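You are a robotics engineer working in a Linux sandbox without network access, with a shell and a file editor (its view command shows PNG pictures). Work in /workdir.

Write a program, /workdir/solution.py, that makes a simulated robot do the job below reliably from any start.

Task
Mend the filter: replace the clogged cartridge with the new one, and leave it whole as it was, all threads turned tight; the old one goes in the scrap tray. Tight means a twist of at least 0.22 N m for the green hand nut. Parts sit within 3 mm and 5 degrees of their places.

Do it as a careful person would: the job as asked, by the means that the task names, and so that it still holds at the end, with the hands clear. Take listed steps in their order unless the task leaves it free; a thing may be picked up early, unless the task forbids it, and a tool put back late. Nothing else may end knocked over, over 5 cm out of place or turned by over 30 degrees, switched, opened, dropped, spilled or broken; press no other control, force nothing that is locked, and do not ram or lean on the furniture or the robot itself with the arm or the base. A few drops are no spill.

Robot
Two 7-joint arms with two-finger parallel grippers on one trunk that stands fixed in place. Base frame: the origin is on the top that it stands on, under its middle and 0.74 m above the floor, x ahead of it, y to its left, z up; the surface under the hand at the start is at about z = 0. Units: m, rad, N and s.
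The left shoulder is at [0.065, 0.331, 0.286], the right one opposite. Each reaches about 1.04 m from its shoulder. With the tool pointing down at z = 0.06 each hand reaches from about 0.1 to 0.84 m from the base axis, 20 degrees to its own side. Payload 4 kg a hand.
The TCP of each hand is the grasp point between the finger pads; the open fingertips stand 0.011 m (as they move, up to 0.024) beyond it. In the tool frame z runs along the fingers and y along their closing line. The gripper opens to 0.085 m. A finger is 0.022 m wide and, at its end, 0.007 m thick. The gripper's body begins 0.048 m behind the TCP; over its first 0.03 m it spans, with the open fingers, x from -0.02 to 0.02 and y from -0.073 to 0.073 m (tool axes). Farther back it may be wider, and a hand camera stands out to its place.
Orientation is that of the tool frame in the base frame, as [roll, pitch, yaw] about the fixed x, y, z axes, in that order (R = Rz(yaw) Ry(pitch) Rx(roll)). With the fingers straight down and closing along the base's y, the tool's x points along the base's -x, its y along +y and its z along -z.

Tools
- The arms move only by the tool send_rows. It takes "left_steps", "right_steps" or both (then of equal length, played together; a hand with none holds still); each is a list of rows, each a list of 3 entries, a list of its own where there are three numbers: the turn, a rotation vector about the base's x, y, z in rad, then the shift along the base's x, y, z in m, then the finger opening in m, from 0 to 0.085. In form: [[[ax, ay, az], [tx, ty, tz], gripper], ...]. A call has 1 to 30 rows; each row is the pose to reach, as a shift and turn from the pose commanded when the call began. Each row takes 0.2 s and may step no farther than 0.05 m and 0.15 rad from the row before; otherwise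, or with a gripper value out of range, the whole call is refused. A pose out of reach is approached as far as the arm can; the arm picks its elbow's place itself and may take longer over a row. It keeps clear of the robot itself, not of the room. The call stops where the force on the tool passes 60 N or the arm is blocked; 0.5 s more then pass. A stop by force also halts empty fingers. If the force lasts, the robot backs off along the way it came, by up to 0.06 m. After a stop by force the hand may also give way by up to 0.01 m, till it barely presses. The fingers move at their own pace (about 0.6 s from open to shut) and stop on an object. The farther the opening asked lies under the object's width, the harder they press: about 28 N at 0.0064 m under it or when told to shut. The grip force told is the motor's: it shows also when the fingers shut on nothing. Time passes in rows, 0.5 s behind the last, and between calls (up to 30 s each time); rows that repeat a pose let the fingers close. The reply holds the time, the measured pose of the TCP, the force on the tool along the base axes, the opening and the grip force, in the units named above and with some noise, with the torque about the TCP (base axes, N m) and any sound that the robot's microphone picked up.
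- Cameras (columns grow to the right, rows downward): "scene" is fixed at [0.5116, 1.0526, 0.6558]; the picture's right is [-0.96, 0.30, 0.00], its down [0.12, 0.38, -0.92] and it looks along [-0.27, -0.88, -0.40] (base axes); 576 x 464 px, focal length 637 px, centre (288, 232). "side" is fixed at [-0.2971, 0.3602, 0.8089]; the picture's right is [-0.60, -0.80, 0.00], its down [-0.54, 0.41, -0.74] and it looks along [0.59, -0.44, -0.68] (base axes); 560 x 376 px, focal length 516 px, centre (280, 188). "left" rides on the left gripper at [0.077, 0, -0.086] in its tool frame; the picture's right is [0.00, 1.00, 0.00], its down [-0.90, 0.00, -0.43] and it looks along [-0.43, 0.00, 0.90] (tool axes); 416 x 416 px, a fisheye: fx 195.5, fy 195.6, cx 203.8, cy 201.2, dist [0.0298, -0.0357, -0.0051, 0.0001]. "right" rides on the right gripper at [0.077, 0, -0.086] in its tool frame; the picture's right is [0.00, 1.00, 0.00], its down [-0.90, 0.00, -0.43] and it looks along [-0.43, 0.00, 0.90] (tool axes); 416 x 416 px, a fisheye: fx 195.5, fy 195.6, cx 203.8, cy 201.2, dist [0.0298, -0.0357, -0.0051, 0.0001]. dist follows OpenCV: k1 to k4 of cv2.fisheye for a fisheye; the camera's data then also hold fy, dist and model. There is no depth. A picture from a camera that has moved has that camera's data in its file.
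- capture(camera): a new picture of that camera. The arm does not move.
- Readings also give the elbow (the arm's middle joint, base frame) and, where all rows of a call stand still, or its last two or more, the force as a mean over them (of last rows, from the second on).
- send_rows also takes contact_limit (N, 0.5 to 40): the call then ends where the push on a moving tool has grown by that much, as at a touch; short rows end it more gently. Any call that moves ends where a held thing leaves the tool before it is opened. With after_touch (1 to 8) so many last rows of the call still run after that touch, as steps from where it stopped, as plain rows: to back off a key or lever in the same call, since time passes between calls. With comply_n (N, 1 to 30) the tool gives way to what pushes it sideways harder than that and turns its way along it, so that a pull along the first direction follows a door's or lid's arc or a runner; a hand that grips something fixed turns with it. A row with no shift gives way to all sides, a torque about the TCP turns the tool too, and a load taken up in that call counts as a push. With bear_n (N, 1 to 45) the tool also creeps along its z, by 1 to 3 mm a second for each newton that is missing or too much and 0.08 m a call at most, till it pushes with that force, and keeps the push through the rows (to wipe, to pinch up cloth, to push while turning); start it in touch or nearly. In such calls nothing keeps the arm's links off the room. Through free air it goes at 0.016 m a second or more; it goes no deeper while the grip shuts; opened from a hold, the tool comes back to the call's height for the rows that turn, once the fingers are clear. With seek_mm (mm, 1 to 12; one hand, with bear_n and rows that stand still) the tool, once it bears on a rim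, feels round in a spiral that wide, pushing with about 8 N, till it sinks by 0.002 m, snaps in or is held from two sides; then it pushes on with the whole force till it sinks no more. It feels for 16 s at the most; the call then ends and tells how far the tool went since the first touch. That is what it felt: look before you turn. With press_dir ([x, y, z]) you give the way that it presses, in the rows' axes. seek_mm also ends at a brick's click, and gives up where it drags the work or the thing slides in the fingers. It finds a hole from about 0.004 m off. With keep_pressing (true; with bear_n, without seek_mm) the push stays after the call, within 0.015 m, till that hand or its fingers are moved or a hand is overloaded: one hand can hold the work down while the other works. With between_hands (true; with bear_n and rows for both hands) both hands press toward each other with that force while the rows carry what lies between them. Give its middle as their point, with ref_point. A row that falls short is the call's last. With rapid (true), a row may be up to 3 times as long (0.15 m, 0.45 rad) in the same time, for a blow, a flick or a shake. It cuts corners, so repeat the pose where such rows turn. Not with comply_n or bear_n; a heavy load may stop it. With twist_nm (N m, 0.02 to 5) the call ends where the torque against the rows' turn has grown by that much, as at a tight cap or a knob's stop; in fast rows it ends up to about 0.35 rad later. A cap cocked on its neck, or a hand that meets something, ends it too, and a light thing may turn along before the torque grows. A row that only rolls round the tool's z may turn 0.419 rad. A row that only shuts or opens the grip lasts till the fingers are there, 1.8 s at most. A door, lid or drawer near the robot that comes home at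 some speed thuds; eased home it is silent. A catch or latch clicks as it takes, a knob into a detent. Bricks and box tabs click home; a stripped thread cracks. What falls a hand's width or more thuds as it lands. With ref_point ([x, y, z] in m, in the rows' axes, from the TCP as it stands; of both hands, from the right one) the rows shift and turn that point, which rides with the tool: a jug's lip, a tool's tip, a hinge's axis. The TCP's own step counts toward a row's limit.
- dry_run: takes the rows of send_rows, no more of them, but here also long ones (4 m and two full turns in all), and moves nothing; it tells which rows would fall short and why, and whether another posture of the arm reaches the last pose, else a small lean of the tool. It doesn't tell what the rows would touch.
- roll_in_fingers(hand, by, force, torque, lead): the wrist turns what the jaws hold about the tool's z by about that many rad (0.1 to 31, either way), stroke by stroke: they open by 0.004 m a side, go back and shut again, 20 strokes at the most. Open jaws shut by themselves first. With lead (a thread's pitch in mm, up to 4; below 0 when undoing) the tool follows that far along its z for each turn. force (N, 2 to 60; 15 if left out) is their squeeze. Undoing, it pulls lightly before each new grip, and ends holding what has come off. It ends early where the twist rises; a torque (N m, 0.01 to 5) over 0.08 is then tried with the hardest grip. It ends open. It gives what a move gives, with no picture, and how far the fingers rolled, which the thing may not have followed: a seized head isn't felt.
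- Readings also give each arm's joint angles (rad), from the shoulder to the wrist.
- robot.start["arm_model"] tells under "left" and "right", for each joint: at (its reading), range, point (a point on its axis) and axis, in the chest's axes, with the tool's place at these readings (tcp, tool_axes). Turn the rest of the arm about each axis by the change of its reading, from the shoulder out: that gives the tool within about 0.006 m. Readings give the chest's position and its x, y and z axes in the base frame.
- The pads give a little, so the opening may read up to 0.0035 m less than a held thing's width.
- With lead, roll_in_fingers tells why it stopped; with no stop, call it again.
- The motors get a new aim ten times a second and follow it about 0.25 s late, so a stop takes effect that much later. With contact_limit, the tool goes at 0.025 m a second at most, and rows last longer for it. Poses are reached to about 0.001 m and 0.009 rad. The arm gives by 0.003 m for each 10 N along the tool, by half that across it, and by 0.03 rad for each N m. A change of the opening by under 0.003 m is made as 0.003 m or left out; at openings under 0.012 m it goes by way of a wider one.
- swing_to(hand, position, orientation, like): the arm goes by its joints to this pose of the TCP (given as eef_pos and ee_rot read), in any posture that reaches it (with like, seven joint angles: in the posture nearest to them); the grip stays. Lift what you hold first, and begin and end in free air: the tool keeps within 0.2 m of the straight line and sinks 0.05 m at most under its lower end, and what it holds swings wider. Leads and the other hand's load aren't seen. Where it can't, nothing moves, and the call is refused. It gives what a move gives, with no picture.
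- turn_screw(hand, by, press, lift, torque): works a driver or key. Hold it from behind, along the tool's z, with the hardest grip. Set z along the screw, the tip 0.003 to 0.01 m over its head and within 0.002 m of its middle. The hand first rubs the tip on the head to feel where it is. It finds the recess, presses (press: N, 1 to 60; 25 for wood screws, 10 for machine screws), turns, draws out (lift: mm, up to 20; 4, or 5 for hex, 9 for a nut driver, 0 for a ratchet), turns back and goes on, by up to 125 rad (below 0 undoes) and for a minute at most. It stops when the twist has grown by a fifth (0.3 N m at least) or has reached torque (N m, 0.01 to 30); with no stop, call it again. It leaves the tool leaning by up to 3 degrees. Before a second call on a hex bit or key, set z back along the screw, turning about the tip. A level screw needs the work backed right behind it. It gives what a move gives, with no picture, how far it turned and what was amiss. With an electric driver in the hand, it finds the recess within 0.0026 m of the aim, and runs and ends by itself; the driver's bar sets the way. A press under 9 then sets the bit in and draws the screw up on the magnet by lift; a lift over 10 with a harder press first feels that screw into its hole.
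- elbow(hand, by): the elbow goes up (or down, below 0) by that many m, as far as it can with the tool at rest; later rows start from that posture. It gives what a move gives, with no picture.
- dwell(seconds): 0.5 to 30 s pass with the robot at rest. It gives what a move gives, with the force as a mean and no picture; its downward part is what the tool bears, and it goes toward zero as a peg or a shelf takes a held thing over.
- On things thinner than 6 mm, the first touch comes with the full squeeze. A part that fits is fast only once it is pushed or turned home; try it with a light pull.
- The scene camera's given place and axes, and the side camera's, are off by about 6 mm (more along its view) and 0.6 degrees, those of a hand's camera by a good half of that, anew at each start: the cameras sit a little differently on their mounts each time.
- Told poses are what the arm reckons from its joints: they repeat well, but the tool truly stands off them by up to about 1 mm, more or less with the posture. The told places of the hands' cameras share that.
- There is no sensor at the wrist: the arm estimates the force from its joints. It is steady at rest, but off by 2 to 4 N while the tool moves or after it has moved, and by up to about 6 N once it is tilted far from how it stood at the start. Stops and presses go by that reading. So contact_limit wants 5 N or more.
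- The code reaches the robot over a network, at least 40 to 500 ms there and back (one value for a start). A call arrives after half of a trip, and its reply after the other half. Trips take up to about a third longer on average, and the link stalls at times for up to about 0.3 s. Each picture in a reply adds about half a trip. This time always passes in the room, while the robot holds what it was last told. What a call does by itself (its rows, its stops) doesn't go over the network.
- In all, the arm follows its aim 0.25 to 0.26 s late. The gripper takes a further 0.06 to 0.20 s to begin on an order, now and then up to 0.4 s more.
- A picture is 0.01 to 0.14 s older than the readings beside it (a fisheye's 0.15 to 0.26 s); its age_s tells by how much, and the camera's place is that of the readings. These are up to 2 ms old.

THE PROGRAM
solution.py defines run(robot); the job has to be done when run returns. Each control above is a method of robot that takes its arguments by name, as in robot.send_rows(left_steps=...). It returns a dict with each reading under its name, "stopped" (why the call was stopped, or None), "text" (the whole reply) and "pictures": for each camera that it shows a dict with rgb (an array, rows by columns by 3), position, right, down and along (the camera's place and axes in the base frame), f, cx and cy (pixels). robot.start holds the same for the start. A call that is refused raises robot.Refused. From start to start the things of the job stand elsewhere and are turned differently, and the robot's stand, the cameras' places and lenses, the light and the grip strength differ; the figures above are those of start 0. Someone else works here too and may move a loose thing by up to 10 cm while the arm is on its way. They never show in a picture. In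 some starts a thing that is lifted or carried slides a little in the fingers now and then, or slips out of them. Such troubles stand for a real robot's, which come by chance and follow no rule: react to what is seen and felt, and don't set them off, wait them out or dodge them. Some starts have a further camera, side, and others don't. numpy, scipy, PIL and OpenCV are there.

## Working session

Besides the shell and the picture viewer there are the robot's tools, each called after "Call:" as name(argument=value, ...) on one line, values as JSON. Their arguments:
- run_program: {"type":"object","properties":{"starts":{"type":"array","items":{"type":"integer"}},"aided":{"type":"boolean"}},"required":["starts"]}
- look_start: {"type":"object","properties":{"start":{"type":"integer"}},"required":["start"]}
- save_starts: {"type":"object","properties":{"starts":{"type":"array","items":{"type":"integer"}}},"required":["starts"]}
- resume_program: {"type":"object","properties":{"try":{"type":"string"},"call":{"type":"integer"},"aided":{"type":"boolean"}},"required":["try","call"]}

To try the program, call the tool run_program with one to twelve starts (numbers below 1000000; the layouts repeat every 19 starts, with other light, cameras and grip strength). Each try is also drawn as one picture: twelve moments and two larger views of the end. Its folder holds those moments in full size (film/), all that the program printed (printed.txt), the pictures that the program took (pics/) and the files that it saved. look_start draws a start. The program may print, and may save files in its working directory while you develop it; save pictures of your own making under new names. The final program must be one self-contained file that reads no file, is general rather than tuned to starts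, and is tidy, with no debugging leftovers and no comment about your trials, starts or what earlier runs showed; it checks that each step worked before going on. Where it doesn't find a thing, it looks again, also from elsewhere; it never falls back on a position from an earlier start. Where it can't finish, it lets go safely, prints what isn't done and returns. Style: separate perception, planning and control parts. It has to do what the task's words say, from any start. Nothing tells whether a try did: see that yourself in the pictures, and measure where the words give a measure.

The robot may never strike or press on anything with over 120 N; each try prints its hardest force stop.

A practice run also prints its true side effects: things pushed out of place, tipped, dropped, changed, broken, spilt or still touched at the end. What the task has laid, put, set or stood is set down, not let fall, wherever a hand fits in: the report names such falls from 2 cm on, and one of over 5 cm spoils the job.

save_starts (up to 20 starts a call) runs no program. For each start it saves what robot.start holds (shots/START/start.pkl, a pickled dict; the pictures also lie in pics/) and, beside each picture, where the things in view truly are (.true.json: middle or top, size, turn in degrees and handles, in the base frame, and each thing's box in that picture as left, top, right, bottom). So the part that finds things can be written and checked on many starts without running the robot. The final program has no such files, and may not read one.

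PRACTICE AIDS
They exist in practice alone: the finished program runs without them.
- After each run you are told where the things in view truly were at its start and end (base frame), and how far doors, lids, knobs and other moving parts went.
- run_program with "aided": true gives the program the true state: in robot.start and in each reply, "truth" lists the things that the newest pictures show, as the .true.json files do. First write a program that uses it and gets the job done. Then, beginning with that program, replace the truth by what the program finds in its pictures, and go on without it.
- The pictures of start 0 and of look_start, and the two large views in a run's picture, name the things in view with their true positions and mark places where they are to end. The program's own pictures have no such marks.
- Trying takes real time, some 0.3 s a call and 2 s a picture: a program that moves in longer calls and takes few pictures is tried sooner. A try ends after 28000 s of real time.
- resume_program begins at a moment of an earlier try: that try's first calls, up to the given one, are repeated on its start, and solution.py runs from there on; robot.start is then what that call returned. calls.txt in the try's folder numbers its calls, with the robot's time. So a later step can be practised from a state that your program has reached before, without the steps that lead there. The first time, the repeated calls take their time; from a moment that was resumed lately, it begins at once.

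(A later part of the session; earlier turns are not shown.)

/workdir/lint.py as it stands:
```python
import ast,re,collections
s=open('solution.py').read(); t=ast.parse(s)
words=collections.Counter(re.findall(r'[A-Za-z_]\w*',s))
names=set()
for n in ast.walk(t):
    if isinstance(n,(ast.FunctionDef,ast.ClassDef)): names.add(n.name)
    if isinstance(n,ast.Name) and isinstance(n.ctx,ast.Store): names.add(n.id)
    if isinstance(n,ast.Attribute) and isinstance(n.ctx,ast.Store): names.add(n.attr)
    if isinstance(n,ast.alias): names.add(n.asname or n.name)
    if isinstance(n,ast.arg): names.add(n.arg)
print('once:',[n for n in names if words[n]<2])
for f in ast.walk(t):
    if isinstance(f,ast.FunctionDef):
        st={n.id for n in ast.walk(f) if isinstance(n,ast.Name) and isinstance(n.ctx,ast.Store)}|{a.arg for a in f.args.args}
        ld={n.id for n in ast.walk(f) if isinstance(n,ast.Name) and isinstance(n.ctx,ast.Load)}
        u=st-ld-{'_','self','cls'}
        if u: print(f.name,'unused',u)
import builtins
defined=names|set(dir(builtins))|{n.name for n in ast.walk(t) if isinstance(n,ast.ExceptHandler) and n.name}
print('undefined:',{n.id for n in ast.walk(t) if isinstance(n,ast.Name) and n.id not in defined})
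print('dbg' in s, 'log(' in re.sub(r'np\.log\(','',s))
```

```bash
cd /workdir && cat src/e_control.py; sed -n 1,250p src/f_job.py
```

```text
# ---------------------------------------------------------------------------------------------
# Control
# ---------------------------------------------------------------------------------------------

LINKS = np.array([UPPER_ARM, FOREARM, WRIST_BEHIND])
PARKED = (0.05, -0.1, 0.6, 1.65)                # the first, second, fourth and sixth joints
READY = (0.45, 0.05, 1.25, math.pi - 1.3)
TOUCH = 6.0                # N that count as a touch
ROWS_PER_CALL = 20


class Arm:
    """One arm with its hand and camera."""

    def __init__(self, robot, side):
        self.robot, self.side = robot, side
        self.mount = np.zeros(6)
        self.opening = WIDEST
        self.hold = None
        self.width = OWN_WIDTH     # how far to its side there is room for the elbow
        self.read(robot.start)

    def read(self, reply):
        def reading(name):
            return np.array(reply[f"{self.side}_{name}"], float)

        self.position, self.elbow = reading("eef_pos"), reading("elbow")
        self.axes = Rotation.from_euler("xyz", reading("ee_rot")).as_matrix()
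        self.gap = float(reading("finger_gap"))
        self.twist = reading("torque")[2]  # dbg
        yaw = math.atan2(-self.axes[0, 1], self.axes[1, 1])
        rough = neutral_yaw(self.side, self.position) - SIDES[self.side] * reading("joint angles")[6]
        self.pose = Pose(self.position, rough + wrap(yaw - rough),
                         math.atan2(-self.axes[:, 2] @ level(yaw), -self.axes[2, 2]))
        self.stopped = reply.get("stopped")
        note_reply(self, reply)  # dbg

    def call(self, control, **arguments):
        try:
            return getattr(self.robot, control)(**arguments)
        except self.robot.Refused as refusal:
            raise Trouble(f"the {self.side} arm refused a move: {refusal}") from refusal

    def send(self, rows, **limits):
        self.read(self.call("send_rows", **{f"{self.side}_steps": rows}, **limits))
        if self.hold and not self.holds(self.hold.part):
            part, self.hold = self.hold.part, None
            part.lose(self.position)
            raise Trouble(f"the {part.name} slipped out of the fingers")

    def holds(self, part):
        return (-0.003 if part.upright else -0.0065) < self.gap - part.width < 0.012

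    def rows(self, poses, position, axes):
        return [[Rotation.from_matrix(pose.axes @ axes.T).as_rotvec().tolist(),
                 (pose.position - position).tolist(), self.opening] for pose in poses]

    def follow(self, way, step, settle, **limits):
        """Go through the poses; False where it was stopped or fell short."""
        poses = path([self.pose, *way], step, 0.13) + [way[-1]] * settle
        position, axes = self.position, self.axes
        for first in range(0, len(poses), ROWS_PER_CALL):
            some = poses[first:first + ROWS_PER_CALL]
            self.send(self.rows(some, position, axes), **limits)
            position, axes = some[-1].position, some[-1].axes
            if self.stopped or np.linalg.norm(self.position - position) > 0.012:
                return False
        return True

    def move(self, *way, settle=0):
        """Go through free air."""
        if not self.follow(way, 0.035, settle):
            raise Trouble(f"the {self.side} arm did not get where it was sent ({self.stopped})")

    def feel(self, goal, step=0.003, limit=TOUCH):
        """Go slowly toward the goal; True if it touched something on the way."""
        return not self.follow([goal], step, 0, contact_limit=limit)

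    def reaches(self, way):
        """Whether the arm can go this way, and has room for its elbow."""
        out = max(elbow_out(self.side, pose) for pose in path(way[:1] + way, 0.03, 0.3))
        if out > max(self.width, elbow_out(self.side, self.pose.at(way[0].position[2])) + 0.005):
            return False
        poses = path([self.pose, *way], 0.05, 0.2)
        rows = self.rows(poses[::-math.ceil(len(poses) / 30)][::-1], self.position, self.axes)
        text = self.call("dry_run", **{f"{self.side}_steps": rows})["text"]
        if "every row is in reach" not in text: log("    dry", text[:200])  # dbg
        return "every row is in reach" in text

    def fingers(self, opening):
        self.opening = opening
        self.send([[[0, 0, 0], [0, 0, 0], opening]] * 2)

    def roll(self, angle):
        """Turn about the vertical."""
        count = max(1, math.ceil(abs(angle) / 0.41))
        self.send([[[0, 0, angle * (row + 1) / count], [0, 0, 0], self.opening] for row in range(count)])

    def look(self):
        return View(self.call("capture", camera=self.side)["pictures"][self.side], self.mount)

    def rise(self):
        """Get above all things. Where the hand cannot go straight up, it is drawn in and uprighted."""
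        for share in (0.0, 0.5, 1.0):
            if self.position[2] > 0.32:
                return
            outward = level(heading_of(self.position - shoulder(self.side)))
            place = self.position + share * (0.35 - apart(self.position, shoulder(self.side))) * outward
            self.follow([Pose(at_height(place, 0.33), self.pose.yaw, (1 - share) * self.pose.lean)], 0.035, 0)
            if self.stopped:
                break
        if self.position[2] < 0.25:
            raise Trouble(f"the {self.side} arm cannot rise ({self.stopped})")

    def swing(self, posture):
        """Rise, and go to a posture in which the whole arm stands in one upright plane."""
        self.rise()
        self.mind_elbow()
        inward, *bends = posture
        heading, slopes = -SIDES[self.side] * inward, np.cumsum(bends)
        position = shoulder(self.side) + level(heading) * (LINKS @ np.sin(slopes)) + UP * (LINKS @ np.cos(slopes))
        axes = Pose(position, heading + math.pi, math.pi - slopes[-1]).axes
        self.read(self.call("swing_to", hand=self.side, position=position.tolist(),
                            orientation=Rotation.from_matrix(axes).as_euler("xyz").tolist(),
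                            like=[inward, bends[0], 0, bends[1], 0, bends[2], 0]))
        if np.linalg.norm(self.position - position) > 0.03:
            raise Trouble(f"the {self.side} arm could not swing round ({self.stopped})")

    def mind_elbow(self):
        """Bring the elbow back over the arm if it has wandered sideways."""
        wrist = self.position - WRIST_BEHIND * self.axes[:, 2]
        sideways = level(heading_of(wrist - shoulder(self.side)) + math.pi / 2)
        if abs((self.elbow - shoulder(self.side)) @ sideways) > 0.1:
            log("    elbow", self.elbow)  # dbg
            self.read(self.call("elbow", hand=self.side, by=0.2))
# ---------------------------------------------------------------------------------------------
# The job
# ---------------------------------------------------------------------------------------------

FIRST_LOOKS = [(0.26, 0.0), (0.26, 0.15), (0.26, -0.15), (0.4, 0.0), (0.18, 0.0), (0.4, 0.2), (0.4, -0.2)]
STROKE = 4 * LOBE
MOST_STROKES = 16
SQUEEZE = 0.01             # of the opening under a part's width, for the full grip
SPIRAL = [np.zeros(3)] * 2 + [radius * level(2 * math.pi * index / count)
                              for radius, count in ((0.0018, 6), (0.0036, 10)) for index in range(count)]


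class Mender:
    """One arm works at a time, while the other is parked."""

    def __init__(self, robot):
        self.arms = {side: Arm(robot, side) for side in SIDES}
        self.arm = self.main = self.bench = None
        unknown = np.zeros(3)
        self.nuts = [Part(f"{which} nut", NUT, "green", unknown, stud=index)
                     for index, which in enumerate(("right", "left"))]
        self.yoke = Part("yoke", YOKE, "blue", unknown)
        self.bell = Part("bell", BELL, "light", unknown)
        self.old = Part("clogged cartridge", CARTRIDGE, "brown", unknown)
        self.new = Part("new cartridge", CARTRIDGE, "light", unknown, lost=True)

    def steps(self):
        return [("look at the bench", self.survey, None),
                *[(f"take off the {part.name}", self.take_off, part) for part in (*self.nuts, self.yoke, self.bell)],
                ("scrap the clogged cartridge", self.scrap, self.old),
                *[(f"fit the {part.name}", self.fit, part) for part in (self.new, self.bell, self.yoke)],
                *[(f"screw on the {nut.name}", self.screw_on, nut) for nut in self.nuts],
                *[(f"check that the {nut.name} is tight", self.retighten, nut) for nut in self.nuts],
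                ("check that the clogged cartridge is in the tray", self.check_scrap, self.old)]

    def persist(self, step, part):
        """Do a step; after a mishap, free the hand and begin it again."""
        for attempts_left in reversed(range(6)):
            try:
                return step(part) if part else step()
            except Trouble as trouble:
                print(f"Trouble: {trouble}.")
                log("TROUBLE", trouble)  # dbg
                self.free_hand()
                if not attempts_left:
                    raise

    def free_hand(self):
        """Set down whatever is held, open the fingers, and rise."""
        arm = self.arm
        with suppress(Trouble):
            if arm and arm.hold:
                self.put_aside()
        with suppress(Trouble):
            if arm and arm.hold:
                arm.feel(arm.pose.at(0.02))
                arm.hold.part.lose(arm.position)
                arm.hold = None
            if arm:
                arm.fingers(min(WIDEST, arm.gap + 0.025))
                arm.move(arm.pose.at(max(arm.position[2], 0.23)))

    def withdraw(self):
        with suppress(Trouble):
            if self.arm:
                self.arm.swing(PARKED)

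    # ----- getting about

    def use(self, side):
        arm = self.arms[side]
        if arm is not self.arm:
            for other in self.arms.values():
                if other is not arm:
                    other.swing(PARKED)
            self.arm = None
            arm.swing(READY)
            self.arm = arm
        return arm

    def go(self, options, what, standoff=lambda pose: pose):
        """Go to the standoff of the cheapest option that an arm reaches, and give that option.
        An arm that reaches none of its best options from where it is starts afresh from its ready posture."""
        options = sorted((option for option in options if option.cost < math.inf), key=lambda option: option.cost)
        for side in dict.fromkeys(option.side for option in options):
            arm, own = self.use(side), [option for option in options if option.side == side]
            best = [option for option in own[:20] if option.cost < own[0].cost + 0.8]
            for index, option in enumerate(best + own[:60]):
                if index == len(best):
                    log("    afresh")  # dbg
                    arm.swing(READY)
                opening = arm.opening if arm.hold else option.opening
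                way = self.bench.route(arm.pose, standoff(option.pose), opening, arm.hold)
                if arm.reaches([*way, option.pose]):
                    log("  go", what, side, "cost %.2f" % option.cost, pose_text(option.pose), len(way))  # dbg
                    arm.move(way[0])
                    arm.mind_elbow()
                    arm.opening = opening
                    arm.move(*way[1:], settle=2)
                    return option
        raise Unreachable(f"no hand gets to {what}")

    def look_at(self, point, height):
        sides = [self.arm.side] if self.arm.hold else SIDES
        options = [replace(option, cost=option.cost + 2 * (side != self.arm.side))
                   for side in sides for option in self.bench.lookouts(side, point, height)]
        self.go(options, "a lookout")
        return self.arm.look()

    # ----- finding things

    def survey(self):
        """Find the filter with each hand's camera and calibrate that on it; then map the bench."""
        studs, views = {}, []
        for side in ("right", "left"):
            studs[side], high = self.study_filter(self.use(side))
            views += high
        centre = studs["left"].mean(0)
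        tray = find_tray(views, centre, 0.35)
        self.bench = Bench(studs, TableMap(views, centre), tray or Tray(centre, 0.0))
        self.bench.parts = [*self.nuts, self.yoke, self.bell, self.old, self.new]
        for side, arm in self.arms.items():
            arm.width = self.bench.width[side]
        for part in self.bench.parts[:-1]:
            part.become(self.bench.seat(part, self.arm.side))
        if not tray:
            self.locate_tray()
        self.main = max(SIDES, key=lambda side: apart(shoulder(side), self.bench.tray.centre))
        self.new.lose(centre)
        for _, guess in guesses(views, self.new, UPRIGHT, self.bench.centre, 0.35)[:1]:
            self.new.become(guess)
        if self.new.lost:
            self.search(self.new)
        log("survey", studs, self.bench.tray, self.main, self.new.centre)  # dbg

    @staticmethod
    def study_filter(arm):
        """Gives the studs' tops, and views of the bench from high up."""
        def view(point, height, yaw, offset=CAMERA_OFFSET):
            goal = Pose.of(arm.side, at_height(point, height) + offset * level(yaw), yaw)
            if not (within_reach(arm.side, goal) and arm.reaches([goal])):
                return []
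            arm.move(goal, settle=2)
            return [arm.look()]

        arm.opening, sign = WIDEST, SIDES[arm.side]
        for point in FIRST_LOOKS:
            high = view(point, 0.36, math.pi)
            studs = find_studs(high[0]) if high else None
            if studs is None:
                continue
            centre = studs.mean(0)
            neutral = neutral_yaw(arm.side, centre)
            for yaw in (math.pi, sign * math.pi / 2):
                high += view(centre + [0.06, -0.2 * sign, 0], 0.36, yaw)
            arm.move(Pose(at_height(centre, 0.36), neutral + 2.2 * sign))
            close = [seen for turn in (2.2, 0.75, -0.75, -2.2)
                     for seen in view(centre, 0.225, neutral + turn * sign, 0.03)]
            high += view(centre, 0.34, neutral - 2.0 * sign, 0.03)
            calibration = calibrate([high[0], *close, high[-1]], studs)
            if calibration:
                arm.mount, studs = calibration
                for seen in high:
                    seen.set_mount(arm.mount)
                return studs, high
        raise Trouble("the filter is not to be seen")

    def places_to_look(self, near):
        """The given place, others round about it, and then the rest of the table."""
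        table, points = self.bench.table, [at_height(near, 0.0)]
        for distance, turn in itertools.product((0.12, 0.27), (0.0, 2.1, -2.1, 1.05, -1.05, math.pi)):
            point = points[0] + distance * level(turn)
            if point[0] > 0.05 or table.room_at(point) > 0.03:
                points.append(point)
        for point in sorted(table.grid[table.room > 0.05][::11], key=lambda point: apart(point, near)):
            if point[0] > 0.05 and all(apart(point, other) > 0.2 for other in points):
                points.append(point)
        return points

    def locate_tray(self):
        for point in self.places_to_look(self.bench.tray.centre):
            with suppress(Unreachable):
                tray = find_tray([self.look_at(point, 0.33)], point, 0.2)
                if tray:
                    self.bench.tray = tray
                    return
        raise Trouble("the scrap tray is not to be seen")

    def search(self, part):
        """Look for a lost part from above, first where it was last, then round about: on the filter
        and on the table, upright and toppled. Have a close look at the likeliest finds."""
        seat, tried = self.bench.seat(part, self.arm.side), []
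        over_seat = at_height(seat.centre, seat.foot + THREAD_LENGTH * (part.shape is NUT))
        for point in self.places_to_look(part.centre):
            with suppress(Unreachable):
                view = self.look_at(point, 0.3)
                found = guesses([view], part, UPRIGHT, over_seat, 0.03) + guesses([view], part, UPRIGHT, point, 0.35)
                if part.shape is not YOKE:
                    found += guesses([view], part, LYING, point, 0.35)
                found = [(share, guess) for share, guess in found if self.bench.in_sight(guess, view.eye)]
                looks = len(tried) + 2
                for share, guess in sorted(found, key=lambda entry: -entry[0]):
                    fresh = all(np.linalg.norm(guess.centre - other.centre) >= 0.01 for other in tried)
                    if fresh and len(tried) < looks:
                        tried.append(guess)
                        log("  guess %.2f" % share, part_text(guess))  # dbg
                        if self.inspect(part, guess):
                            return
        raise Trouble(f"the {part.name} is not to be seen")

    def inspect(self, part, guess):
        """Look at a find from two sides; True if it is the part."""
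        foot = at_height(guess.centre, max(guess.foot, self.bench.ground(guess.centre)))
        views = []
        for turn in (math.pi / 2, -math.pi / 2, 0.0, math.pi):
            with suppress(Unreachable):
                if len(views) < 2:
                    views.append(self.look_at(foot + 0.055 * level(guess.heading + turn), max(0.17, guess.top + 0.07)))
        seen = recognise(views, guess.resting(foot, guess.heading, guess.pitch)) if len(views) == 2 else None
        if seen and all(np.linalg.norm(seen.centre - other.centre) > 0.02 for other in self.bench.parts
                        if other.shape is part.shape and not other.lost):
            log("  found", part_text(seen))  # dbg
            part.become(seen)
        return not part.lost

    def sight(self, part):
        """Look whether the part is about where it is thought to be, and note where exactly."""
        seen = measure(self.arm.look(), part)
        log("  sight", part_text(part), "->", seen and part_text(seen))  # dbg
        if seen:
            part.become(seen)
        else:
            part.lose(part.centre)
        return seen is not None

    # ----- taking and putting

    def approach(self, part):
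        """Hover over the part until it is seen to be under the hand; gives the pose to grasp it in.
        A part that cannot be taken as it rests is pushed first, or its neighbour is put aside."""
        for _ in range(6):
            if part.lost:
                self.search(part)
            options = self.bench.ways_to_get(part, self.main)
            blocker = None if options else self.bench.blocker(part)
            if blocker:
                self.bench.table.rule_out(blocker.centre, 0.07)
                self.take_off(blocker)
                continue
            option = self.go(options, f"the {part.name}", lambda pose: hover_over(part, pose))
```

```bash
cd /workdir && sed -n 250,530p src/f_job.py; cat build.py
```

```text
            option = self.go(options, f"the {part.name}", lambda pose: hover_over(part, pose))
            part.become(option.rest)
            if option.push is not None:
                self.push(part, option)
            elif not self.sight(part):
                self.bench.failures.append(option.pose)
            elif apart(part.centre, option.rest.centre) < 0.006:
                turn = 0.0 if part.looks_round else part.heading - option.rest.heading
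                return replace(option.pose.shifted(part.centre - option.rest.centre), yaw=option.pose.yaw + turn)
        raise Trouble(f"the {part.name} is not where it was seen")

    def push(self, part, option):
        arm, hover = self.arm, self.arm.pose
        log("  push", part_text(part), option.push)  # dbg
        self.bench.failures.append(option.pose)
        part.lose(part.centre + option.push)
        if not arm.feel(option.pose, 0.005):
            arm.feel(option.pose.shifted(option.push), limit=10.0)
            arm.move(arm.pose.shifted(-0.15 * option.push))
        arm.move(arm.pose.at(hover.position[2]))

    def grip(self, part, grasp):
        arm = self.arm
        arm.move(grasp, settle=1)
        arm.fingers(part.width - SQUEEZE)
        if part.roll:
            part.roll = math.pi / 2 if arm.gap < (YOKE.height + YOKE.width) / 2 else 0.0
        if not arm.holds(part):
            self.miss(part, grasp, "did not close on")

    def miss(self, part, grasp, how):
        self.bench.failures.append(grasp)
        part.lose(part.centre)
        raise Trouble(f"the fingers {how} the {part.name}")

    def close_on(self, part):
        grasp = self.approach(part)
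        if self.arm.feel(grasp, 0.005, 8.0):
            if self.arm.position[2] > grasp.position[2] + 0.006:
                self.miss(part, grasp, "met something on their way to")
            grasp = grasp.at(self.arm.position[2] + 0.002)
        self.grip(part, grasp)

    def pick(self, part):
        """Take the part as it rests, and free it from the filter if it is on it. True if it is then
        held so squarely that it can be fitted."""
        self.close_on(part)
        arm, fitted = self.arm, self.bench.on_filter(part)
        aside = (part.centre + UP * (part.shape.grip - part.half_height) - arm.position) @ arm.axes
        square = fitted or (self.bench.stands_free(part) and abs(arm.pose.lean) < 0.1 and np.all(abs(aside) < 0.004))
        if fitted and part.shape is NUT:
            self.unscrew(part)
        else:
            part.centre = part.centre - aside[1] * at_height(arm.axes[:, 1], 0.0)
            seen = self.seen_in_hand(part) if square else None
            log("  in hand", part_text(part), "->", seen and part_text(seen))  # dbg
            part.become(seen or part)
            arm.hold = Hold.of(part, arm.pose)
        if fitted and arm.feel(arm.pose.shifted(UP * max(0.002, part.shape.entry + 0.005 - part.foot)), 0.005, 15.0):
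            arm.hold = None
            part.lose(part.centre)
            raise Trouble(f"the {part.name} sticks")
        return square

    def seen_in_hand(self, part):
        """The top of the bell is too much in the hand's shadow to be measured there."""
        return None if part.shape is BELL else measure(self.arm.look(), part)

    def pick_upright(self, part):
        """Take the part upright and straight from above; stand it on a better spot first if need be."""
        for _ in range(5):
            if self.pick(part):
                return
            self.put_aside()
        raise Trouble(f"the {part.name} cannot be taken upright")

    def lower(self, pose, past=0.004):
        """Feel down to a pose in which the held part should rest; gives how far short it stopped."""
        self.arm.feel(pose.shifted(-past * UP))
        log("  lower short %.1f" % ((self.arm.position[2] - pose.position[2]) * 1000), self.arm.stopped)  # dbg
        return self.arm.position[2] - pose.position[2]

    def set_down(self, option):
        """Set the held part down from above. False, still holding it, if something is in the way
        or nothing is there to bear it."""
        if self.arm.feel(option.pose.shifted(0.03 * UP), 0.005) or self.lower(option.pose, 0.012) < -0.009:
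            return False
        self.let_go(option.rest)
        return True

    def let_go(self, rest):
        """Open the fingers, rise, and see that the part stays as it should."""
        arm, part = self.arm, self.arm.hold.part
        arm.hold = None
        part.become(rest)
        arm.fingers(opening_for(part))
        arm.move(hover_over(part, arm.pose), settle=2)
        if part.upright:
            self.sight(part)
        else:
            part.lose(part.centre)

    def put_aside(self):
        arm, part = self.arm, self.arm.hold.part
        for _ in range(4):
            option = self.go(self.bench.spots(arm.hold, arm.side), "a free spot",
                             lambda pose: pose.shifted(0.13 * UP))
            if self.set_down(option):
                if part.lost:
                    self.search(part)
                return
            self.bench.table.rule_out(option.rest.centre, 0.06)
        raise Trouble(f"there is no spot for the {part.name}")

    def insert(self, part, foot):
        """Lower the held part into its seat until its foot is about at this height. Where it lands
        on a rim, try again a little to each side. Gives the part as it then rests."""
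        arm = self.arm
        seat = self.bench.seat(part, arm.side)
        yaws = [seat.heading, seat.heading + math.pi] if part.shape.length else self.bench.yaws()
        option = self.go(self.bench.puts(arm.hold, arm.side, at_height(seat.centre, foot), yaws),
                         "the filter", lambda pose: pose.shifted(UP * (part.shape.entry + 0.02 - foot)))
        arm.feel(option.pose.shifted(UP * (part.shape.entry - foot + 0.002)), 0.005)
        for offset in SPIRAL:
            pose = option.pose.shifted(offset)
            above = arm.position[2] + 0.003
            arm.move(arm.pose.at(above), pose.at(above), settle=1)
            short = self.lower(pose)
            if short < (part.shape.entry - foot) / 3:
                if part.shape is BELL and short > 0.002:
                    self.centre_over_seat(part, seat)
                return option.rest
            seen = self.seen_in_hand(option.rest)
            log("  seated?", part_text(option.rest), "->", seen and part_text(seen))  # dbg
            if seen and apart(seen.centre, seat.centre) < 0.002:
                return option.rest
        raise Trouble(f"the {part.name} does not go into its seat")

    def centre_over_seat(self, part, seat):
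        """Grip the part that stands on the rim of its seat from two sides in turn, so that it sinks
        in when it is let go."""
        arm = self.arm
        hold, arm.hold = arm.hold, None
        part.become(seat)
        between_studs = arm.pose.yaw - wrap(arm.pose.yaw - seat.heading, math.pi)
        for turn in (math.pi / 4, -math.pi / 4):
            arm.fingers(opening_for(part))
            self.grip(part, Pose(at_height(seat.centre, arm.position[2]), between_studs + turn))
        arm.hold = hold

    # ----- turning nuts

    def regrip(self, nut, lobes, foot):
        """Open, turn by so many of the nut's lobes, and grip it again with its foot at this height."""
        arm = self.arm
        nut.become(nut.resting(at_height(self.bench.seat(nut, arm.side).centre, foot)))
        arm.fingers(opening_for(nut))
        arm.roll(lobes * LOBE)
        self.grip(nut, grasp_of(arm.side, nut, arm.pose.yaw))

    def unscrew(self, nut):
        """Turn the gripped nut stroke by stroke until it follows a light pull."""
        arm = self.arm
        end = neutral_yaw(arm.side, nut.centre) + STROKE / 2
        for _ in range(MOST_STROKES):
            hold, turn = Hold.of(nut, arm.pose), end - arm.pose.yaw
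            arm.roll(turn)
            height = arm.position[2]
            arm.move(arm.pose.shifted(0.004 * UP), settle=2)
            foot = min(nut.foot + THREAD_PITCH * turn / (2 * math.pi), NUT.seat + THREAD_LENGTH)
            log("  undo rise %.1f gap %.1f" % ((arm.position[2] - height) * 1000, arm.gap * 1000))  # dbg
            if arm.position[2] > height + 0.0018 and arm.holds(nut):
                nut.become(nut.resting(at_height(nut.centre, foot)))
                arm.hold = hold
                return
            self.regrip(nut, -round(STROKE / LOBE), foot)
        raise Trouble(f"the {nut.name} does not come off")

    def tighten(self, nut):
        """Turn the gripped nut down stroke by stroke, in short steps near its seat. It is tight once
        it stays behind and its lobes force the fingers apart: against the full grip, that takes
        about twice the 0.22 N m that is asked."""
        arm = self.arm
        neutral = neutral_yaw(arm.side, nut.centre)
        for _ in range(MOST_STROKES):
            turn = max(0.0, arm.pose.yaw - neutral + STROKE / 2)
            steps = 1 if nut.foot > NUT.seat + THREAD_PITCH else math.ceil(turn / 0.3)
            narrowest = arm.gap
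            for _ in range(steps):
                arm.roll(-turn / steps)
                narrowest = min(narrowest, arm.gap)
                log("  do up", pose_text(arm.pose), "twist %.2f gap %.1f" % (arm.twist, arm.gap * 1000), arm.stopped)  # dbg
                if arm.gap > narrowest + 0.0015:
                    return
            foot = max(nut.foot - THREAD_PITCH * turn / (2 * math.pi), NUT.seat)
            self.regrip(nut, round((neutral + STROKE / 2 - arm.pose.yaw - 0.3) / LOBE), foot)
        raise Trouble(f"the {nut.name} does not get tight")

    def leave_nut(self, nut):
        """Let go of the tightened nut and see that it is down on the yoke."""
        arm = self.arm
        seat = self.bench.seat(nut, arm.side)
        nut.become(seat)
        arm.fingers(opening_for(nut))
        arm.move(hover_over(nut, arm.pose), settle=2)
        if not self.sight(nut) or apart(nut.centre, seat.centre) > 0.0016:
            raise Trouble(f"the {nut.name} is not seen down on the yoke")

    # ----- the steps

    def take_off(self, part):
        self.pick(part)
        self.put_aside()

    def scrap(self, part):
        try:
            self.pick_upright(part)
        except Unreachable:
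            if self.arm.hold or part.lost or not self.bench.tray.holds(part.centre, 0.01):
                raise
            return
        arm, bench = self.arm, self.bench
        for _ in range(3):
            aim = at_height(bench.tray.centre, TRAY_FLOOR)
            option = self.go(bench.puts(arm.hold, arm.side, aim, bench.yaws()), "the tray",
                             lambda pose: pose.shifted(0.13 * UP))
            tray = find_tray([arm.look()], aim, 0.03)
            log("  tray", bench.tray, tray)  # dbg
            if not tray:
                self.locate_tray()
            elif tray.holds(aim, 0.04) and self.set_down(option):
                return
            else:
                bench.tray = tray
        raise Trouble(f"the {part.name} cannot be set into the tray")

    def check_scrap(self, part):
        self.locate_tray()
        if part.lost or not self.sight(part):
            self.search(part)
        if not self.bench.tray.holds(part.centre, 0.01):
            self.scrap(part)

    def fit(self, part):
        self.pick_upright(part)
        self.let_go(self.insert(part, part.shape.seat))
        if part.lost or apart(part.centre, self.bench.seat(part, self.arm.side).centre) > 0.0025:
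            raise Trouble(f"the {part.name} is not seen in its seat")

    def screw_on(self, nut):
        self.pick_upright(nut)
        nut.become(self.insert(nut, NUT.seat + THREAD_LENGTH))
        self.arm.hold = None
        self.tighten(nut)
        self.leave_nut(nut)

    def retighten(self, nut):
        self.close_on(nut)
        self.tighten(nut)
        self.leave_nut(nut)


def run(robot):
    mender = Mender(robot)
    steps = mender.steps()
    for index, (what, step, part) in enumerate(steps):
        log("STEP", what)  # dbg
        try:
            mender.persist(step, part)
        except Trouble:
            print("Not done: " + "; ".join(what for what, _, _ in steps[index:]) + ".")
            break
    else:
        print("The filter is mended.")
    mender.withdraw()
import sys,glob,re
mode=sys.argv[1] if len(sys.argv)>1 else 'debug'
files=sorted(glob.glob('/workdir/src/*.py')); parts=[open(f).read().strip('\n') for f in files]
if mode=='final':
    text='\n\n\n'.join(parts)+'\n'
    text=''.join(l for l in text.splitlines(True) if not l.rstrip().endswith('# dbg'))
    assert 'log(' not in text.replace('np.log(','') and 'dbg' not in text
else:
    parts.insert(1,open('/workdir/dbg.py').read())
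    parts.append('_look=Arm.look\nArm.look=lambda self: note_view(self,_look(self))')
    parts+= [open(f).read() for f in sys.argv[2:]]
    text='\n\n\n'.join(parts)+'\n'
compile(text,'solution.py','exec')
open('/workdir/solution.py','w').write(text); print(mode,len(text.splitlines()),'lines')
```

```bash
cd /workdir && python build.py final && cmp solution.py final_v2.py && python lint.py; awk 'length>120' solution.py | wc -l
```

```text
final 1705 lines
once: ['run', '__add__']
match unused {'total'}
undefined: set()
False False
0
```

Call:
run_program(starts=[143,144,145,146,147,148,149,150,151,152,153,154])

```text
start 143: the program ran to its end; ended at 1004 s after 516 calls; force stops 0; side effects: none; picture: runs/033_start143/film.png
truly, at the start (base frame, m): new cartridge middle [0.213, 0.279, 0.048], turned 68.0 degrees; filter bell middle [0.189, 0.02, 0.101], turned -90.0 degrees; clamp yoke middle [0.189, 0.02, 0.146], turned -90.0 degrees; green hand nut middle [0.189, 0.076, 0.165], turned -90.0 degrees; green hand nut middle [0.189, -0.036, 0.165], turned -90.0 degrees; scrap tray top [0.334, -0.143, 0.004], turned 85.0 degrees; filter leaflet middle [0.472, 0.18, 0.133], turned -85.0 degrees; scrap tray middle [0.334, -0.143, 0.018], turned -95.0 degrees
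truly, at the end (base frame, m): filter bell middle [0.19, 0.021, 0.1], turned -75.0 degrees; clamp yoke middle [0.189, 0.021, 0.146], turned -90.0 degrees; green hand nut middle [0.189, 0.076, 0.165], turned 175.0 degrees; green hand nut middle [0.189, -0.036, 0.165], turned -135.0 degrees; clogged cartridge middle [0.337, -0.148, 0.052], turned -90.0 degrees; scrap tray top [0.334, -0.143, 0.004], turned 85.0 degrees
truly, parts that move: mailer right inner wall turns from 90 (shut) to 0 (open) degrees: 0 at the start, 0 to 0 on the way, 0 at the end
The filter is mended.

start 144: the program ran to its end; ended at 1053 s after 528 calls; force stops 0; side effects: none; picture: runs/033_start144/film.png
truly, at the start (base frame, m): new cartridge middle [0.224, -0.007, 0.048], turned 88.0 degrees; filter bell middle [0.139, 0.02, 0.101], turned -90.0 degrees; clamp yoke middle [0.139, 0.02, 0.146], turned -90.0 degrees; green hand nut middle [0.139, 0.076, 0.165], turned -90.0 degrees; green hand nut middle [0.139, -0.036, 0.165], turned -90.0 degrees; scrap tray top [0.068, -0.155, 0.004], turned 84.0 degrees; filter leaflet middle [0.39, 0.119, 0.133], turned -87.0 degrees
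truly, at the end (base frame, m): new cartridge middle [0.139, 0.02, 0.088], turned 87.0 degrees; filter bell middle [0.14, 0.019, 0.1], turned -75.0 degrees; clamp yoke middle [0.139, 0.019, 0.146], turned -91.0 degrees; green hand nut middle [0.139, 0.076, 0.165], turned 164.0 degrees; green hand nut middle [0.139, -0.036, 0.165], turned 165.0 degrees; clogged cartridge middle [0.066, -0.159, 0.052], turned -60.0 degrees; scrap tray top [0.068, -0.155, 0.004], turned 84.0 degrees
Trouble: the fingers did not close on the yoke.
The filter is mended.

start 145: the program ran to its end; ended at 930 s after 530 calls; force stops 0; side effects: none; picture: runs/033_start145/film.png
truly, at the start (base frame, m): new cartridge middle [0.133, 0.182, 0.048], turned 174.0 degrees; filter bell middle [0.139, 0.02, 0.101], turned -90.0 degrees; clamp yoke middle [0.139, 0.02, 0.146], turned -90.0 degrees; green hand nut middle [0.139, 0.076, 0.165], turned -90.0 degrees; green hand nut middle [0.139, -0.036, 0.165], turned -90.0 degrees; scrap tray top [0.034, -0.164, 0.004], turned 123.0 degrees; filter leaflet middle [0.393, 0.262, 0.133], turned -85.0 degrees
truly, at the end (base frame, m): new cartridge middle [0.138, 0.02, 0.088], turned -156.0 degrees; filter bell middle [0.139, 0.02, 0.1], turned -150.0 degrees; clamp yoke middle [0.139, 0.019, 0.146], turned -90.0 degrees; green hand nut middle [0.139, 0.076, 0.165], turned -138.0 degrees; green hand nut middle [0.139, -0.036, 0.165], turned -135.0 degrees; clogged cartridge middle [0.033, -0.167, 0.052], turned 179.0 degrees; scrap tray top [0.034, -0.164, 0.004], turned 123.0 degrees
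The filter is mended.

start 146: the program ran to its end; ended at 2635 s after 1730 calls; force stops 0; side effects: none; picture: runs/033_start146/film.png
truly, at the start (base frame, m): new cartridge middle [0.077, 0.153, 0.048], turned -16.0 degrees; filter bell middle [0.189, 0.07, 0.101], turned -90.0 degrees; clamp yoke middle [0.189, 0.07, 0.146], turned -90.0 degrees; green hand nut middle [0.189, 0.126, 0.165], turned -90.0 degrees; green hand nut middle [0.189, 0.014, 0.165], turned -90.0 degrees; scrap tray top [0.328, -0.13, 0.004], turned 94.0 degrees; filter leaflet middle [0.422, 0.21, 0.133], turned -100.0 degrees; scrap tray middle [0.328, -0.13, 0.018], turned -86.0 degrees
truly, at the end (base frame, m): new cartridge middle [0.189, 0.07, 0.088], turned 0.0 degrees; filter bell middle [0.189, 0.069, 0.101], turned -90.0 degrees; clamp yoke middle [0.188, 0.127, 0.148], turned -88.0 degrees; green hand nut middle [0.063, -0.164, 0.013], turned 0.0 degrees; green hand nut middle [0.159, -0.135, 0.013], turned -90.0 degrees; clogged cartridge middle [0.333, -0.131, 0.052], turned -90.0 degrees; scrap tray top [0.328, -0.13, 0.004], turned 94.0 degrees
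truly, parts that move: mailer right inner wall turns from 90 (shut) to 0 (open) degrees: 0 at the start, 0 to 0 on the way, 0 at the end; mailer right wall top turns from 90 (shut) to 0 (open) degrees: 0 at the start, 0 to 0 on the way, 0 at the end; mailer right lid wing turns from 90 (shut) to 0 (open) degrees: 0 at the start, 0 to 0 on the way, 0 at the end; mailer right back ear turns from 90 (shut) to 0 (open) degrees: 0 at the start, 0 to 0 on the way, 0 at the end; mailer right outer wall turns from 90 (shut) to 0 (open) degrees: -0 at the start, -0 to -0 on the way, -0 at the end; mailer right front ear turns from 90 (shut) to 0 (open) degrees: -0 at the start, -0 to -0 on the way, -0 at the end
Trouble: the yoke is not seen in its seat.
Trouble: the yoke is not to be seen.
Trouble: the yoke is not to be seen.
Trouble: the yoke is not to be seen.
Trouble: the yoke is not to be seen.
Trouble: the yoke is not to be seen.
Not done: fit the yoke; screw on the right nut; screw on the left nut; check that the right nut is tight; check that the left nut is tight; check that the clogged cartridge is in the tray.

start 147: the program ran to its end; ended at 981 s after 528 calls; force stops 0; side effects: none; picture: runs/033_start147/film.png
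truly, at the start (base frame, m): new cartridge middle [0.057, 0.237, 0.048], turned 146.0 degrees; filter bell middle [0.189, 0.07, 0.101], turned -90.0 degrees; clamp yoke middle [0.189, 0.07, 0.146], turned -90.0 degrees; green hand nut middle [0.189, 0.126, 0.165], turned -90.0 degrees; green hand nut middle [0.189, 0.014, 0.165], turned -90.0 degrees; scrap tray top [0.225, -0.172, 0.004], turned 82.0 degrees; filter leaflet middle [0.393, 0.228, 0.133], turned -71.0 degrees; scrap tray middle [0.225, -0.172, 0.018], turned -98.0 degrees
truly, at the end (base frame, m): new cartridge middle [0.188, 0.07, 0.088], turned -169.0 degrees; filter bell middle [0.189, 0.07, 0.1], turned -75.0 degrees; clamp yoke middle [0.188, 0.07, 0.146], turned -90.0 degrees; green hand nut middle [0.189, 0.126, 0.165], turned 165.0 degrees; green hand nut middle [0.189, 0.014, 0.165], turned 169.0 degrees; clogged cartridge middle [0.228, -0.175, 0.052], turned -106.0 degrees; scrap tray top [0.225, -0.172, 0.004], turned 82.0 degrees
The filter is mended.

start 148: the program ran to its end; ended at 940 s after 515 calls; force stops 0; side effects: none; picture: runs/033_start148/film.png
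truly, at the start (base frame, m): new cartridge middle [0.218, 0.196, 0.048], turned -93.0 degrees; filter bell middle [0.189, -0.03, 0.101], turned -90.0 degrees; clamp yoke middle [0.189, -0.03, 0.146], turned -90.0 degrees; green hand nut middle [0.189, 0.026, 0.165], turned -90.0 degrees; green hand nut middle [0.189, -0.086, 0.165], turned -90.0 degrees; scrap tray top [0.294, -0.255, 0.004], turned 88.0 degrees; filter leaflet middle [0.437, 0.134, 0.133], turned -82.0 degrees; scrap tray middle [0.294, -0.255, 0.018], turned -92.0 degrees
truly, at the end (base frame, m): new cartridge middle [0.188, -0.03, 0.088], turned -108.0 degrees; filter bell middle [0.189, -0.031, 0.1], turned -135.0 degrees; clamp yoke middle [0.189, -0.031, 0.146], turned -90.0 degrees; green hand nut middle [0.189, 0.026, 0.165], turned 155.0 degrees; green hand nut middle [0.189, -0.086, 0.165], turned -142.0 degrees; clogged cartridge middle [0.301, -0.256, 0.052], turned -105.0 degrees; scrap tray top [0.294, -0.255, 0.004], turned 88.0 degrees
The filter is mended.

start 149: the program ran to its end; ended at 1125 s after 520 calls; force stops 0; side effects: none; picture: runs/033_start149/film.png
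truly, at the start (base frame, m): new cartridge middle [0.038, 0.185, 0.048], turned 7.0 degrees; filter bell middle [0.189, 0.07, 0.101], turned -90.0 degrees; clamp yoke middle [0.189, 0.07, 0.146], turned -90.0 degrees; green hand nut middle [0.189, 0.126, 0.165], turned -90.0 degrees; green hand nut middle [0.189, 0.014, 0.165], turned -90.0 degrees; scrap tray top [0.128, -0.152, 0.004], turned 71.0 degrees; filter leaflet middle [0.485, 0.19, 0.133], turned -102.0 degrees
truly, at the end (base frame, m): new cartridge middle [0.189, 0.071, 0.088], turned -82.0 degrees; filter bell middle [0.189, 0.07, 0.1], turned -75.0 degrees; clamp yoke middle [0.189, 0.07, 0.146], turned -90.0 degrees; green hand nut middle [0.189, 0.126, 0.165], turned 55.0 degrees; green hand nut middle [0.189, 0.014, 0.165], turned -139.0 degrees; clogged cartridge middle [0.126, -0.151, 0.052], turned -90.0 degrees; scrap tray top [0.128, -0.152, 0.004], turned 71.0 degrees
truly, parts that move: mailer right inner wall turns from 90 (shut) to 0 (open) degrees: 0 at the start, 0 to 0 on the way, 0 at the end; mailer right wall top turns from 90 (shut) to 0 (open) degrees: 0 at the start, 0 to 0 on the way, 0 at the end; mailer right lid wing turns from 90 (shut) to 0 (open) degrees: 0 at the start, 0 to 0 on the way, 0 at the end
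The filter is mended.

start 150: the program ran to its end; ended at 954 s after 515 calls; force stops 0; side effects: none; picture: runs/033_start150/film.png
truly, at the start (base frame, m): new cartridge middle [0.135, -0.212, 0.048], turned 41.0 degrees; filter bell middle [0.111, -0.07, 0.101], turned 90.0 degrees; clamp yoke middle [0.111, -0.07, 0.146], turned 90.0 degrees; green hand nut middle [0.111, -0.126, 0.165], turned 90.0 degrees; green hand nut middle [0.111, -0.014, 0.165], turned 90.0 degrees; scrap tray top [0.199, 0.096, 0.004], turned -115.0 degrees; label middle [0.155, -0.575, 0.075], turned 90.0 degrees
truly, at the end (base frame, m): new cartridge middle [0.111, -0.069, 0.088], turned -19.0 degrees; filter bell middle [0.111, -0.07, 0.1], turned 90.0 degrees; clamp yoke middle [0.111, -0.07, 0.146], turned 90.0 degrees; green hand nut middle [0.111, -0.126, 0.165], turned -44.0 degrees; green hand nut middle [0.111, -0.014, 0.165], turned -42.0 degrees; clogged cartridge middle [0.198, 0.097, 0.052], turned 89.0 degrees; scrap tray top [0.199, 0.096, 0.004], turned -115.0 degrees
truly, parts that move: mailer right inner wall turns from 90 (shut) to 0 (open) degrees: 0 at the start, 0 to 0 on the way, 0 at the end; mailer right front ear turns from 90 (shut) to 0 (open) degrees: -0 at the start, -0 to -0 on the way, -0 at the end; mailer right outer wall turns from 90 (shut) to 0 (open) degrees: -0 at the start, -0 to -0 on the way, -0 at the end
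The filter is mended.

start 151: the program ran to its end; ended at 923 s after 513 calls; force stops 0; side effects: none; picture: runs/033_start151/film.png
truly, at the start (base frame, m): new cartridge middle [0.156, 0.149, 0.048], turned 70.0 degrees; filter bell middle [0.189, -0.03, 0.101], turned -90.0 degrees; clamp yoke middle [0.189, -0.03, 0.146], turned -90.0 degrees; green hand nut middle [0.189, 0.026, 0.165], turned -90.0 degrees; green hand nut middle [0.189, -0.086, 0.165], turned -90.0 degrees; scrap tray top [0.335, -0.237, 0.004], turned 93.0 degrees; filter leaflet middle [0.431, 0.127, 0.133], turned -93.0 degrees; scrap tray middle [0.335, -0.237, 0.018], turned -87.0 degrees
truly, at the end (base frame, m): new cartridge middle [0.189, -0.031, 0.088], turned 55.0 degrees; filter bell middle [0.188, -0.03, 0.1], turned -166.0 degrees; clamp yoke middle [0.189, -0.03, 0.146], turned -90.0 degrees; green hand nut middle [0.189, 0.026, 0.165], turned 164.0 degrees; green hand nut middle [0.189, -0.086, 0.165], turned -138.0 degrees; clogged cartridge middle [0.338, -0.241, 0.052], turned -90.0 degrees; scrap tray top [0.335, -0.237, 0.004], turned 93.0 degrees
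The filter is mended.

start 152: the program ran to its end; ended at 1006 s after 511 calls; force stops 0; side effects: none; picture: runs/033_start152/film.png
truly, at the start (base frame, m): new cartridge middle [0.27, 0.208, 0.048], turned 124.0 degrees; filter bell middle [0.189, 0.07, 0.101], turned -90.0 degrees; clamp yoke middle [0.189, 0.07, 0.146], turned -90.0 degrees; green hand nut middle [0.189, 0.126, 0.165], turned -90.0 degrees; green hand nut middle [0.189, 0.014, 0.165], turned -90.0 degrees; scrap tray top [0.178, -0.125, 0.004], turned 79.0 degrees; filter leaflet middle [0.483, 0.132, 0.133], turned -82.0 degrees; scrap tray middle [0.178, -0.125, 0.018], turned -101.0 degrees
truly, at the end (base frame, m): new cartridge middle [0.189, 0.07, 0.088], turned 109.0 degrees; filter bell middle [0.189, 0.07, 0.1], turned -91.0 degrees; clamp yoke middle [0.189, 0.07, 0.146], turned -90.0 degrees; green hand nut middle [0.189, 0.126, 0.165], turned 165.0 degrees; green hand nut middle [0.189, 0.014, 0.165], turned -133.0 degrees; clogged cartridge middle [0.18, -0.127, 0.052], turned -106.0 degrees; scrap tray top [0.178, -0.125, 0.004], turned 79.0 degrees
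truly, parts that move: mailer right inner wall turns from 90 (shut) to 0 (open) degrees: 0 at the start, 0 to 0 on the way, 0 at the end; mailer right lid wing turns from 90 (shut) to 0 (open) degrees: 0 at the start, 0 to 0 on the way, 0 at the end; mailer right wall top turns from 90 (shut) to 0 (open) degrees: 0 at the start, 0 to 0 on the way, 0 at the end; mailer right back ear turns from 90 (shut) to 0 (open) degrees: 0 at the start, 0 to 0 on the way, 0 at the end; mailer right outer wall turns from 90 (shut) to 0 (open) degrees: -0 at the start, -0 to -0 on the way, -0 at the end
The filter is mended.

start 153: the program ran to its end; ended at 917 s after 506 calls; force stops 0; side effects: none; picture: runs/033_start153/film.png
truly, at the start (base frame, m): new cartridge middle [0.27, 0.219, 0.048], turned 87.0 degrees; filter bell middle [0.189, 0.07, 0.101], turned -90.0 degrees; clamp yoke middle [0.189, 0.07, 0.146], turned -90.0 degrees; green hand nut middle [0.189, 0.126, 0.165], turned -90.0 degrees; green hand nut middle [0.189, 0.014, 0.165], turned -90.0 degrees; scrap tray top [0.133, -0.161, 0.004], turned 97.0 degrees; filter leaflet middle [0.462, 0.175, 0.133], turned -84.0 degrees; scrap tray middle [0.133, -0.161, 0.018], turned -83.0 degrees
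truly, at the end (base frame, m): new cartridge middle [0.189, 0.07, 0.088], turned 84.0 degrees; filter bell middle [0.188, 0.07, 0.1], turned -96.0 degrees; clamp yoke middle [0.189, 0.07, 0.146], turned -90.0 degrees; green hand nut middle [0.189, 0.126, 0.165], turned -74.0 degrees; green hand nut middle [0.189, 0.014, 0.165], turned -134.0 degrees; clogged cartridge middle [0.131, -0.161, 0.052], turned -90.0 degrees; scrap tray top [0.133, -0.161, 0.004], turned 97.0 degrees
The filter is mended.

start 154: the program ran to its end; ended at 917 s after 508 calls; force stops 0; side effects: none; picture: runs/033_start154/film.png
truly, at the start (base frame, m): new cartridge middle [0.228, 0.16, 0.048], turned -36.0 degrees; filter bell middle [0.139, 0.02, 0.101], turned -90.0 degrees; clamp yoke middle [0.139, 0.02, 0.146], turned -90.0 degrees; green hand nut middle [0.139, 0.076, 0.165], turned -90.0 degrees; green hand nut middle [0.139, -0.036, 0.165], turned -90.0 degrees; scrap tray top [0.269, -0.095, 0.004], turned 89.0 degrees; filter leaflet middle [0.428, 0.256, 0.133], turned -86.0 degrees; scrap tray middle [0.269, -0.095, 0.018], turned -91.0 degrees
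truly, at the end (base frame, m): new cartridge middle [0.139, 0.021, 0.088], turned -52.0 degrees; filter bell middle [0.139, 0.021, 0.1], turned -104.0 degrees; clamp yoke middle [0.139, 0.021, 0.146], turned -90.0 degrees; green hand nut middle [0.139, 0.076, 0.165], turned 171.0 degrees; green hand nut middle [0.139, -0.036, 0.165], turned -132.0 degrees; clogged cartridge middle [0.273, -0.095, 0.052], turned -91.0 degrees; scrap tray top [0.269, -0.095, 0.004], turned 89.0 degrees
The filter is mended.
```

View /workdir/runs/033_start146/film.png

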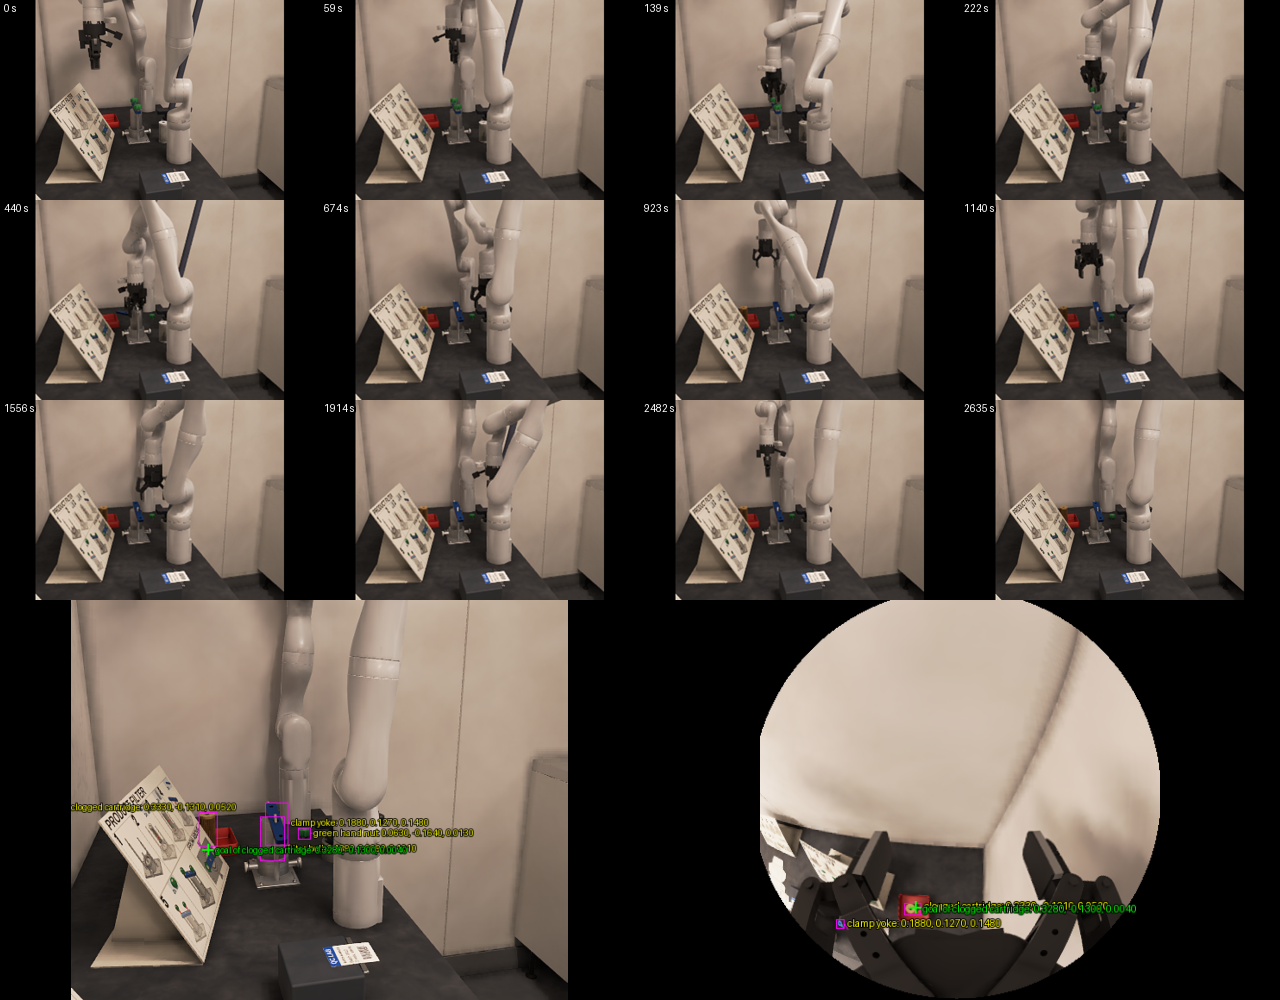

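```bash
cd /workdir; ls runs/033_start146/pics | grep png | head -70 | tr '\n' ' '; head -3 runs/033_start146/calls.txt | cut -c1-300; cat pv.py
```

```text
000_left.png 000_right.png 000_scene.png 000_side.png 008_right.png 012_right.png 017_right.png 020_right.png 024_right.png 027_right.png 031_right.png 039_left.png 042_left.png 046_left.png 052_left.png 056_left.png 059_left.png 063_left.png 066_left.png 071_left.png 1000_left.png 1005_left.png 1010_left.png 1015_left.png 1019_left.png 1024_left.png 1028_left.png 1032_left.png 1036_left.png 1041_left.png 1045_left.png 1049_left.png 1055_left.png 1060_left.png 1064_left.png 1068_left.png 1072_left.png 1076_left.png 1080_left.png 1085_left.png 1089_left.png 1093_left.png 1097_left.png 1105_right.png 1109_right.png 1113_right.png 1118_right.png 1122_right.png 1126_right.png 1130_right.png 1134_right.png 1138_right.png 1142_right.png 1146_right.png 1150_right.png 1158_left.png 1162_left.png 1166_left.png 1170_left.png 1174_left.png 1179_left.png 1184_left.png 1194_left.png 1200_left.png 1204_left.png 1208_left.png 1213_left.png 1218_left.png 1222_left.png 1227_left.png 1 1.3 s elbow
2 10.0 s swing_to
3 17.6 s swing_to
# montage of a try's own pictures: pv.py folder cols size from to
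import sys,glob,cv2,numpy as np,os
d,cols,size,a,b=sys.argv[1],*map(int,sys.argv[2:6])
F=[f for f in sorted(glob.glob(f'runs/{d}/pics/*.png')) if a<=int(os.path.basename(f).split('_')[0])<=b]
ims=[]
for f in F:
    im=cv2.resize(cv2.imread(f),(size,size),interpolation=cv2.INTER_AREA); cv2.putText(im,os.path.basename(f)[:-4],(3,14),0,0.45,(0,255,255),1); ims.append(im)
while len(ims)%cols: ims.append(ims[0]*0)
cv2.imwrite('v/a.png',np.vstack([np.hstack(ims[i:i+cols]) for i in range(0,len(ims),cols)])); print(len(F))
```

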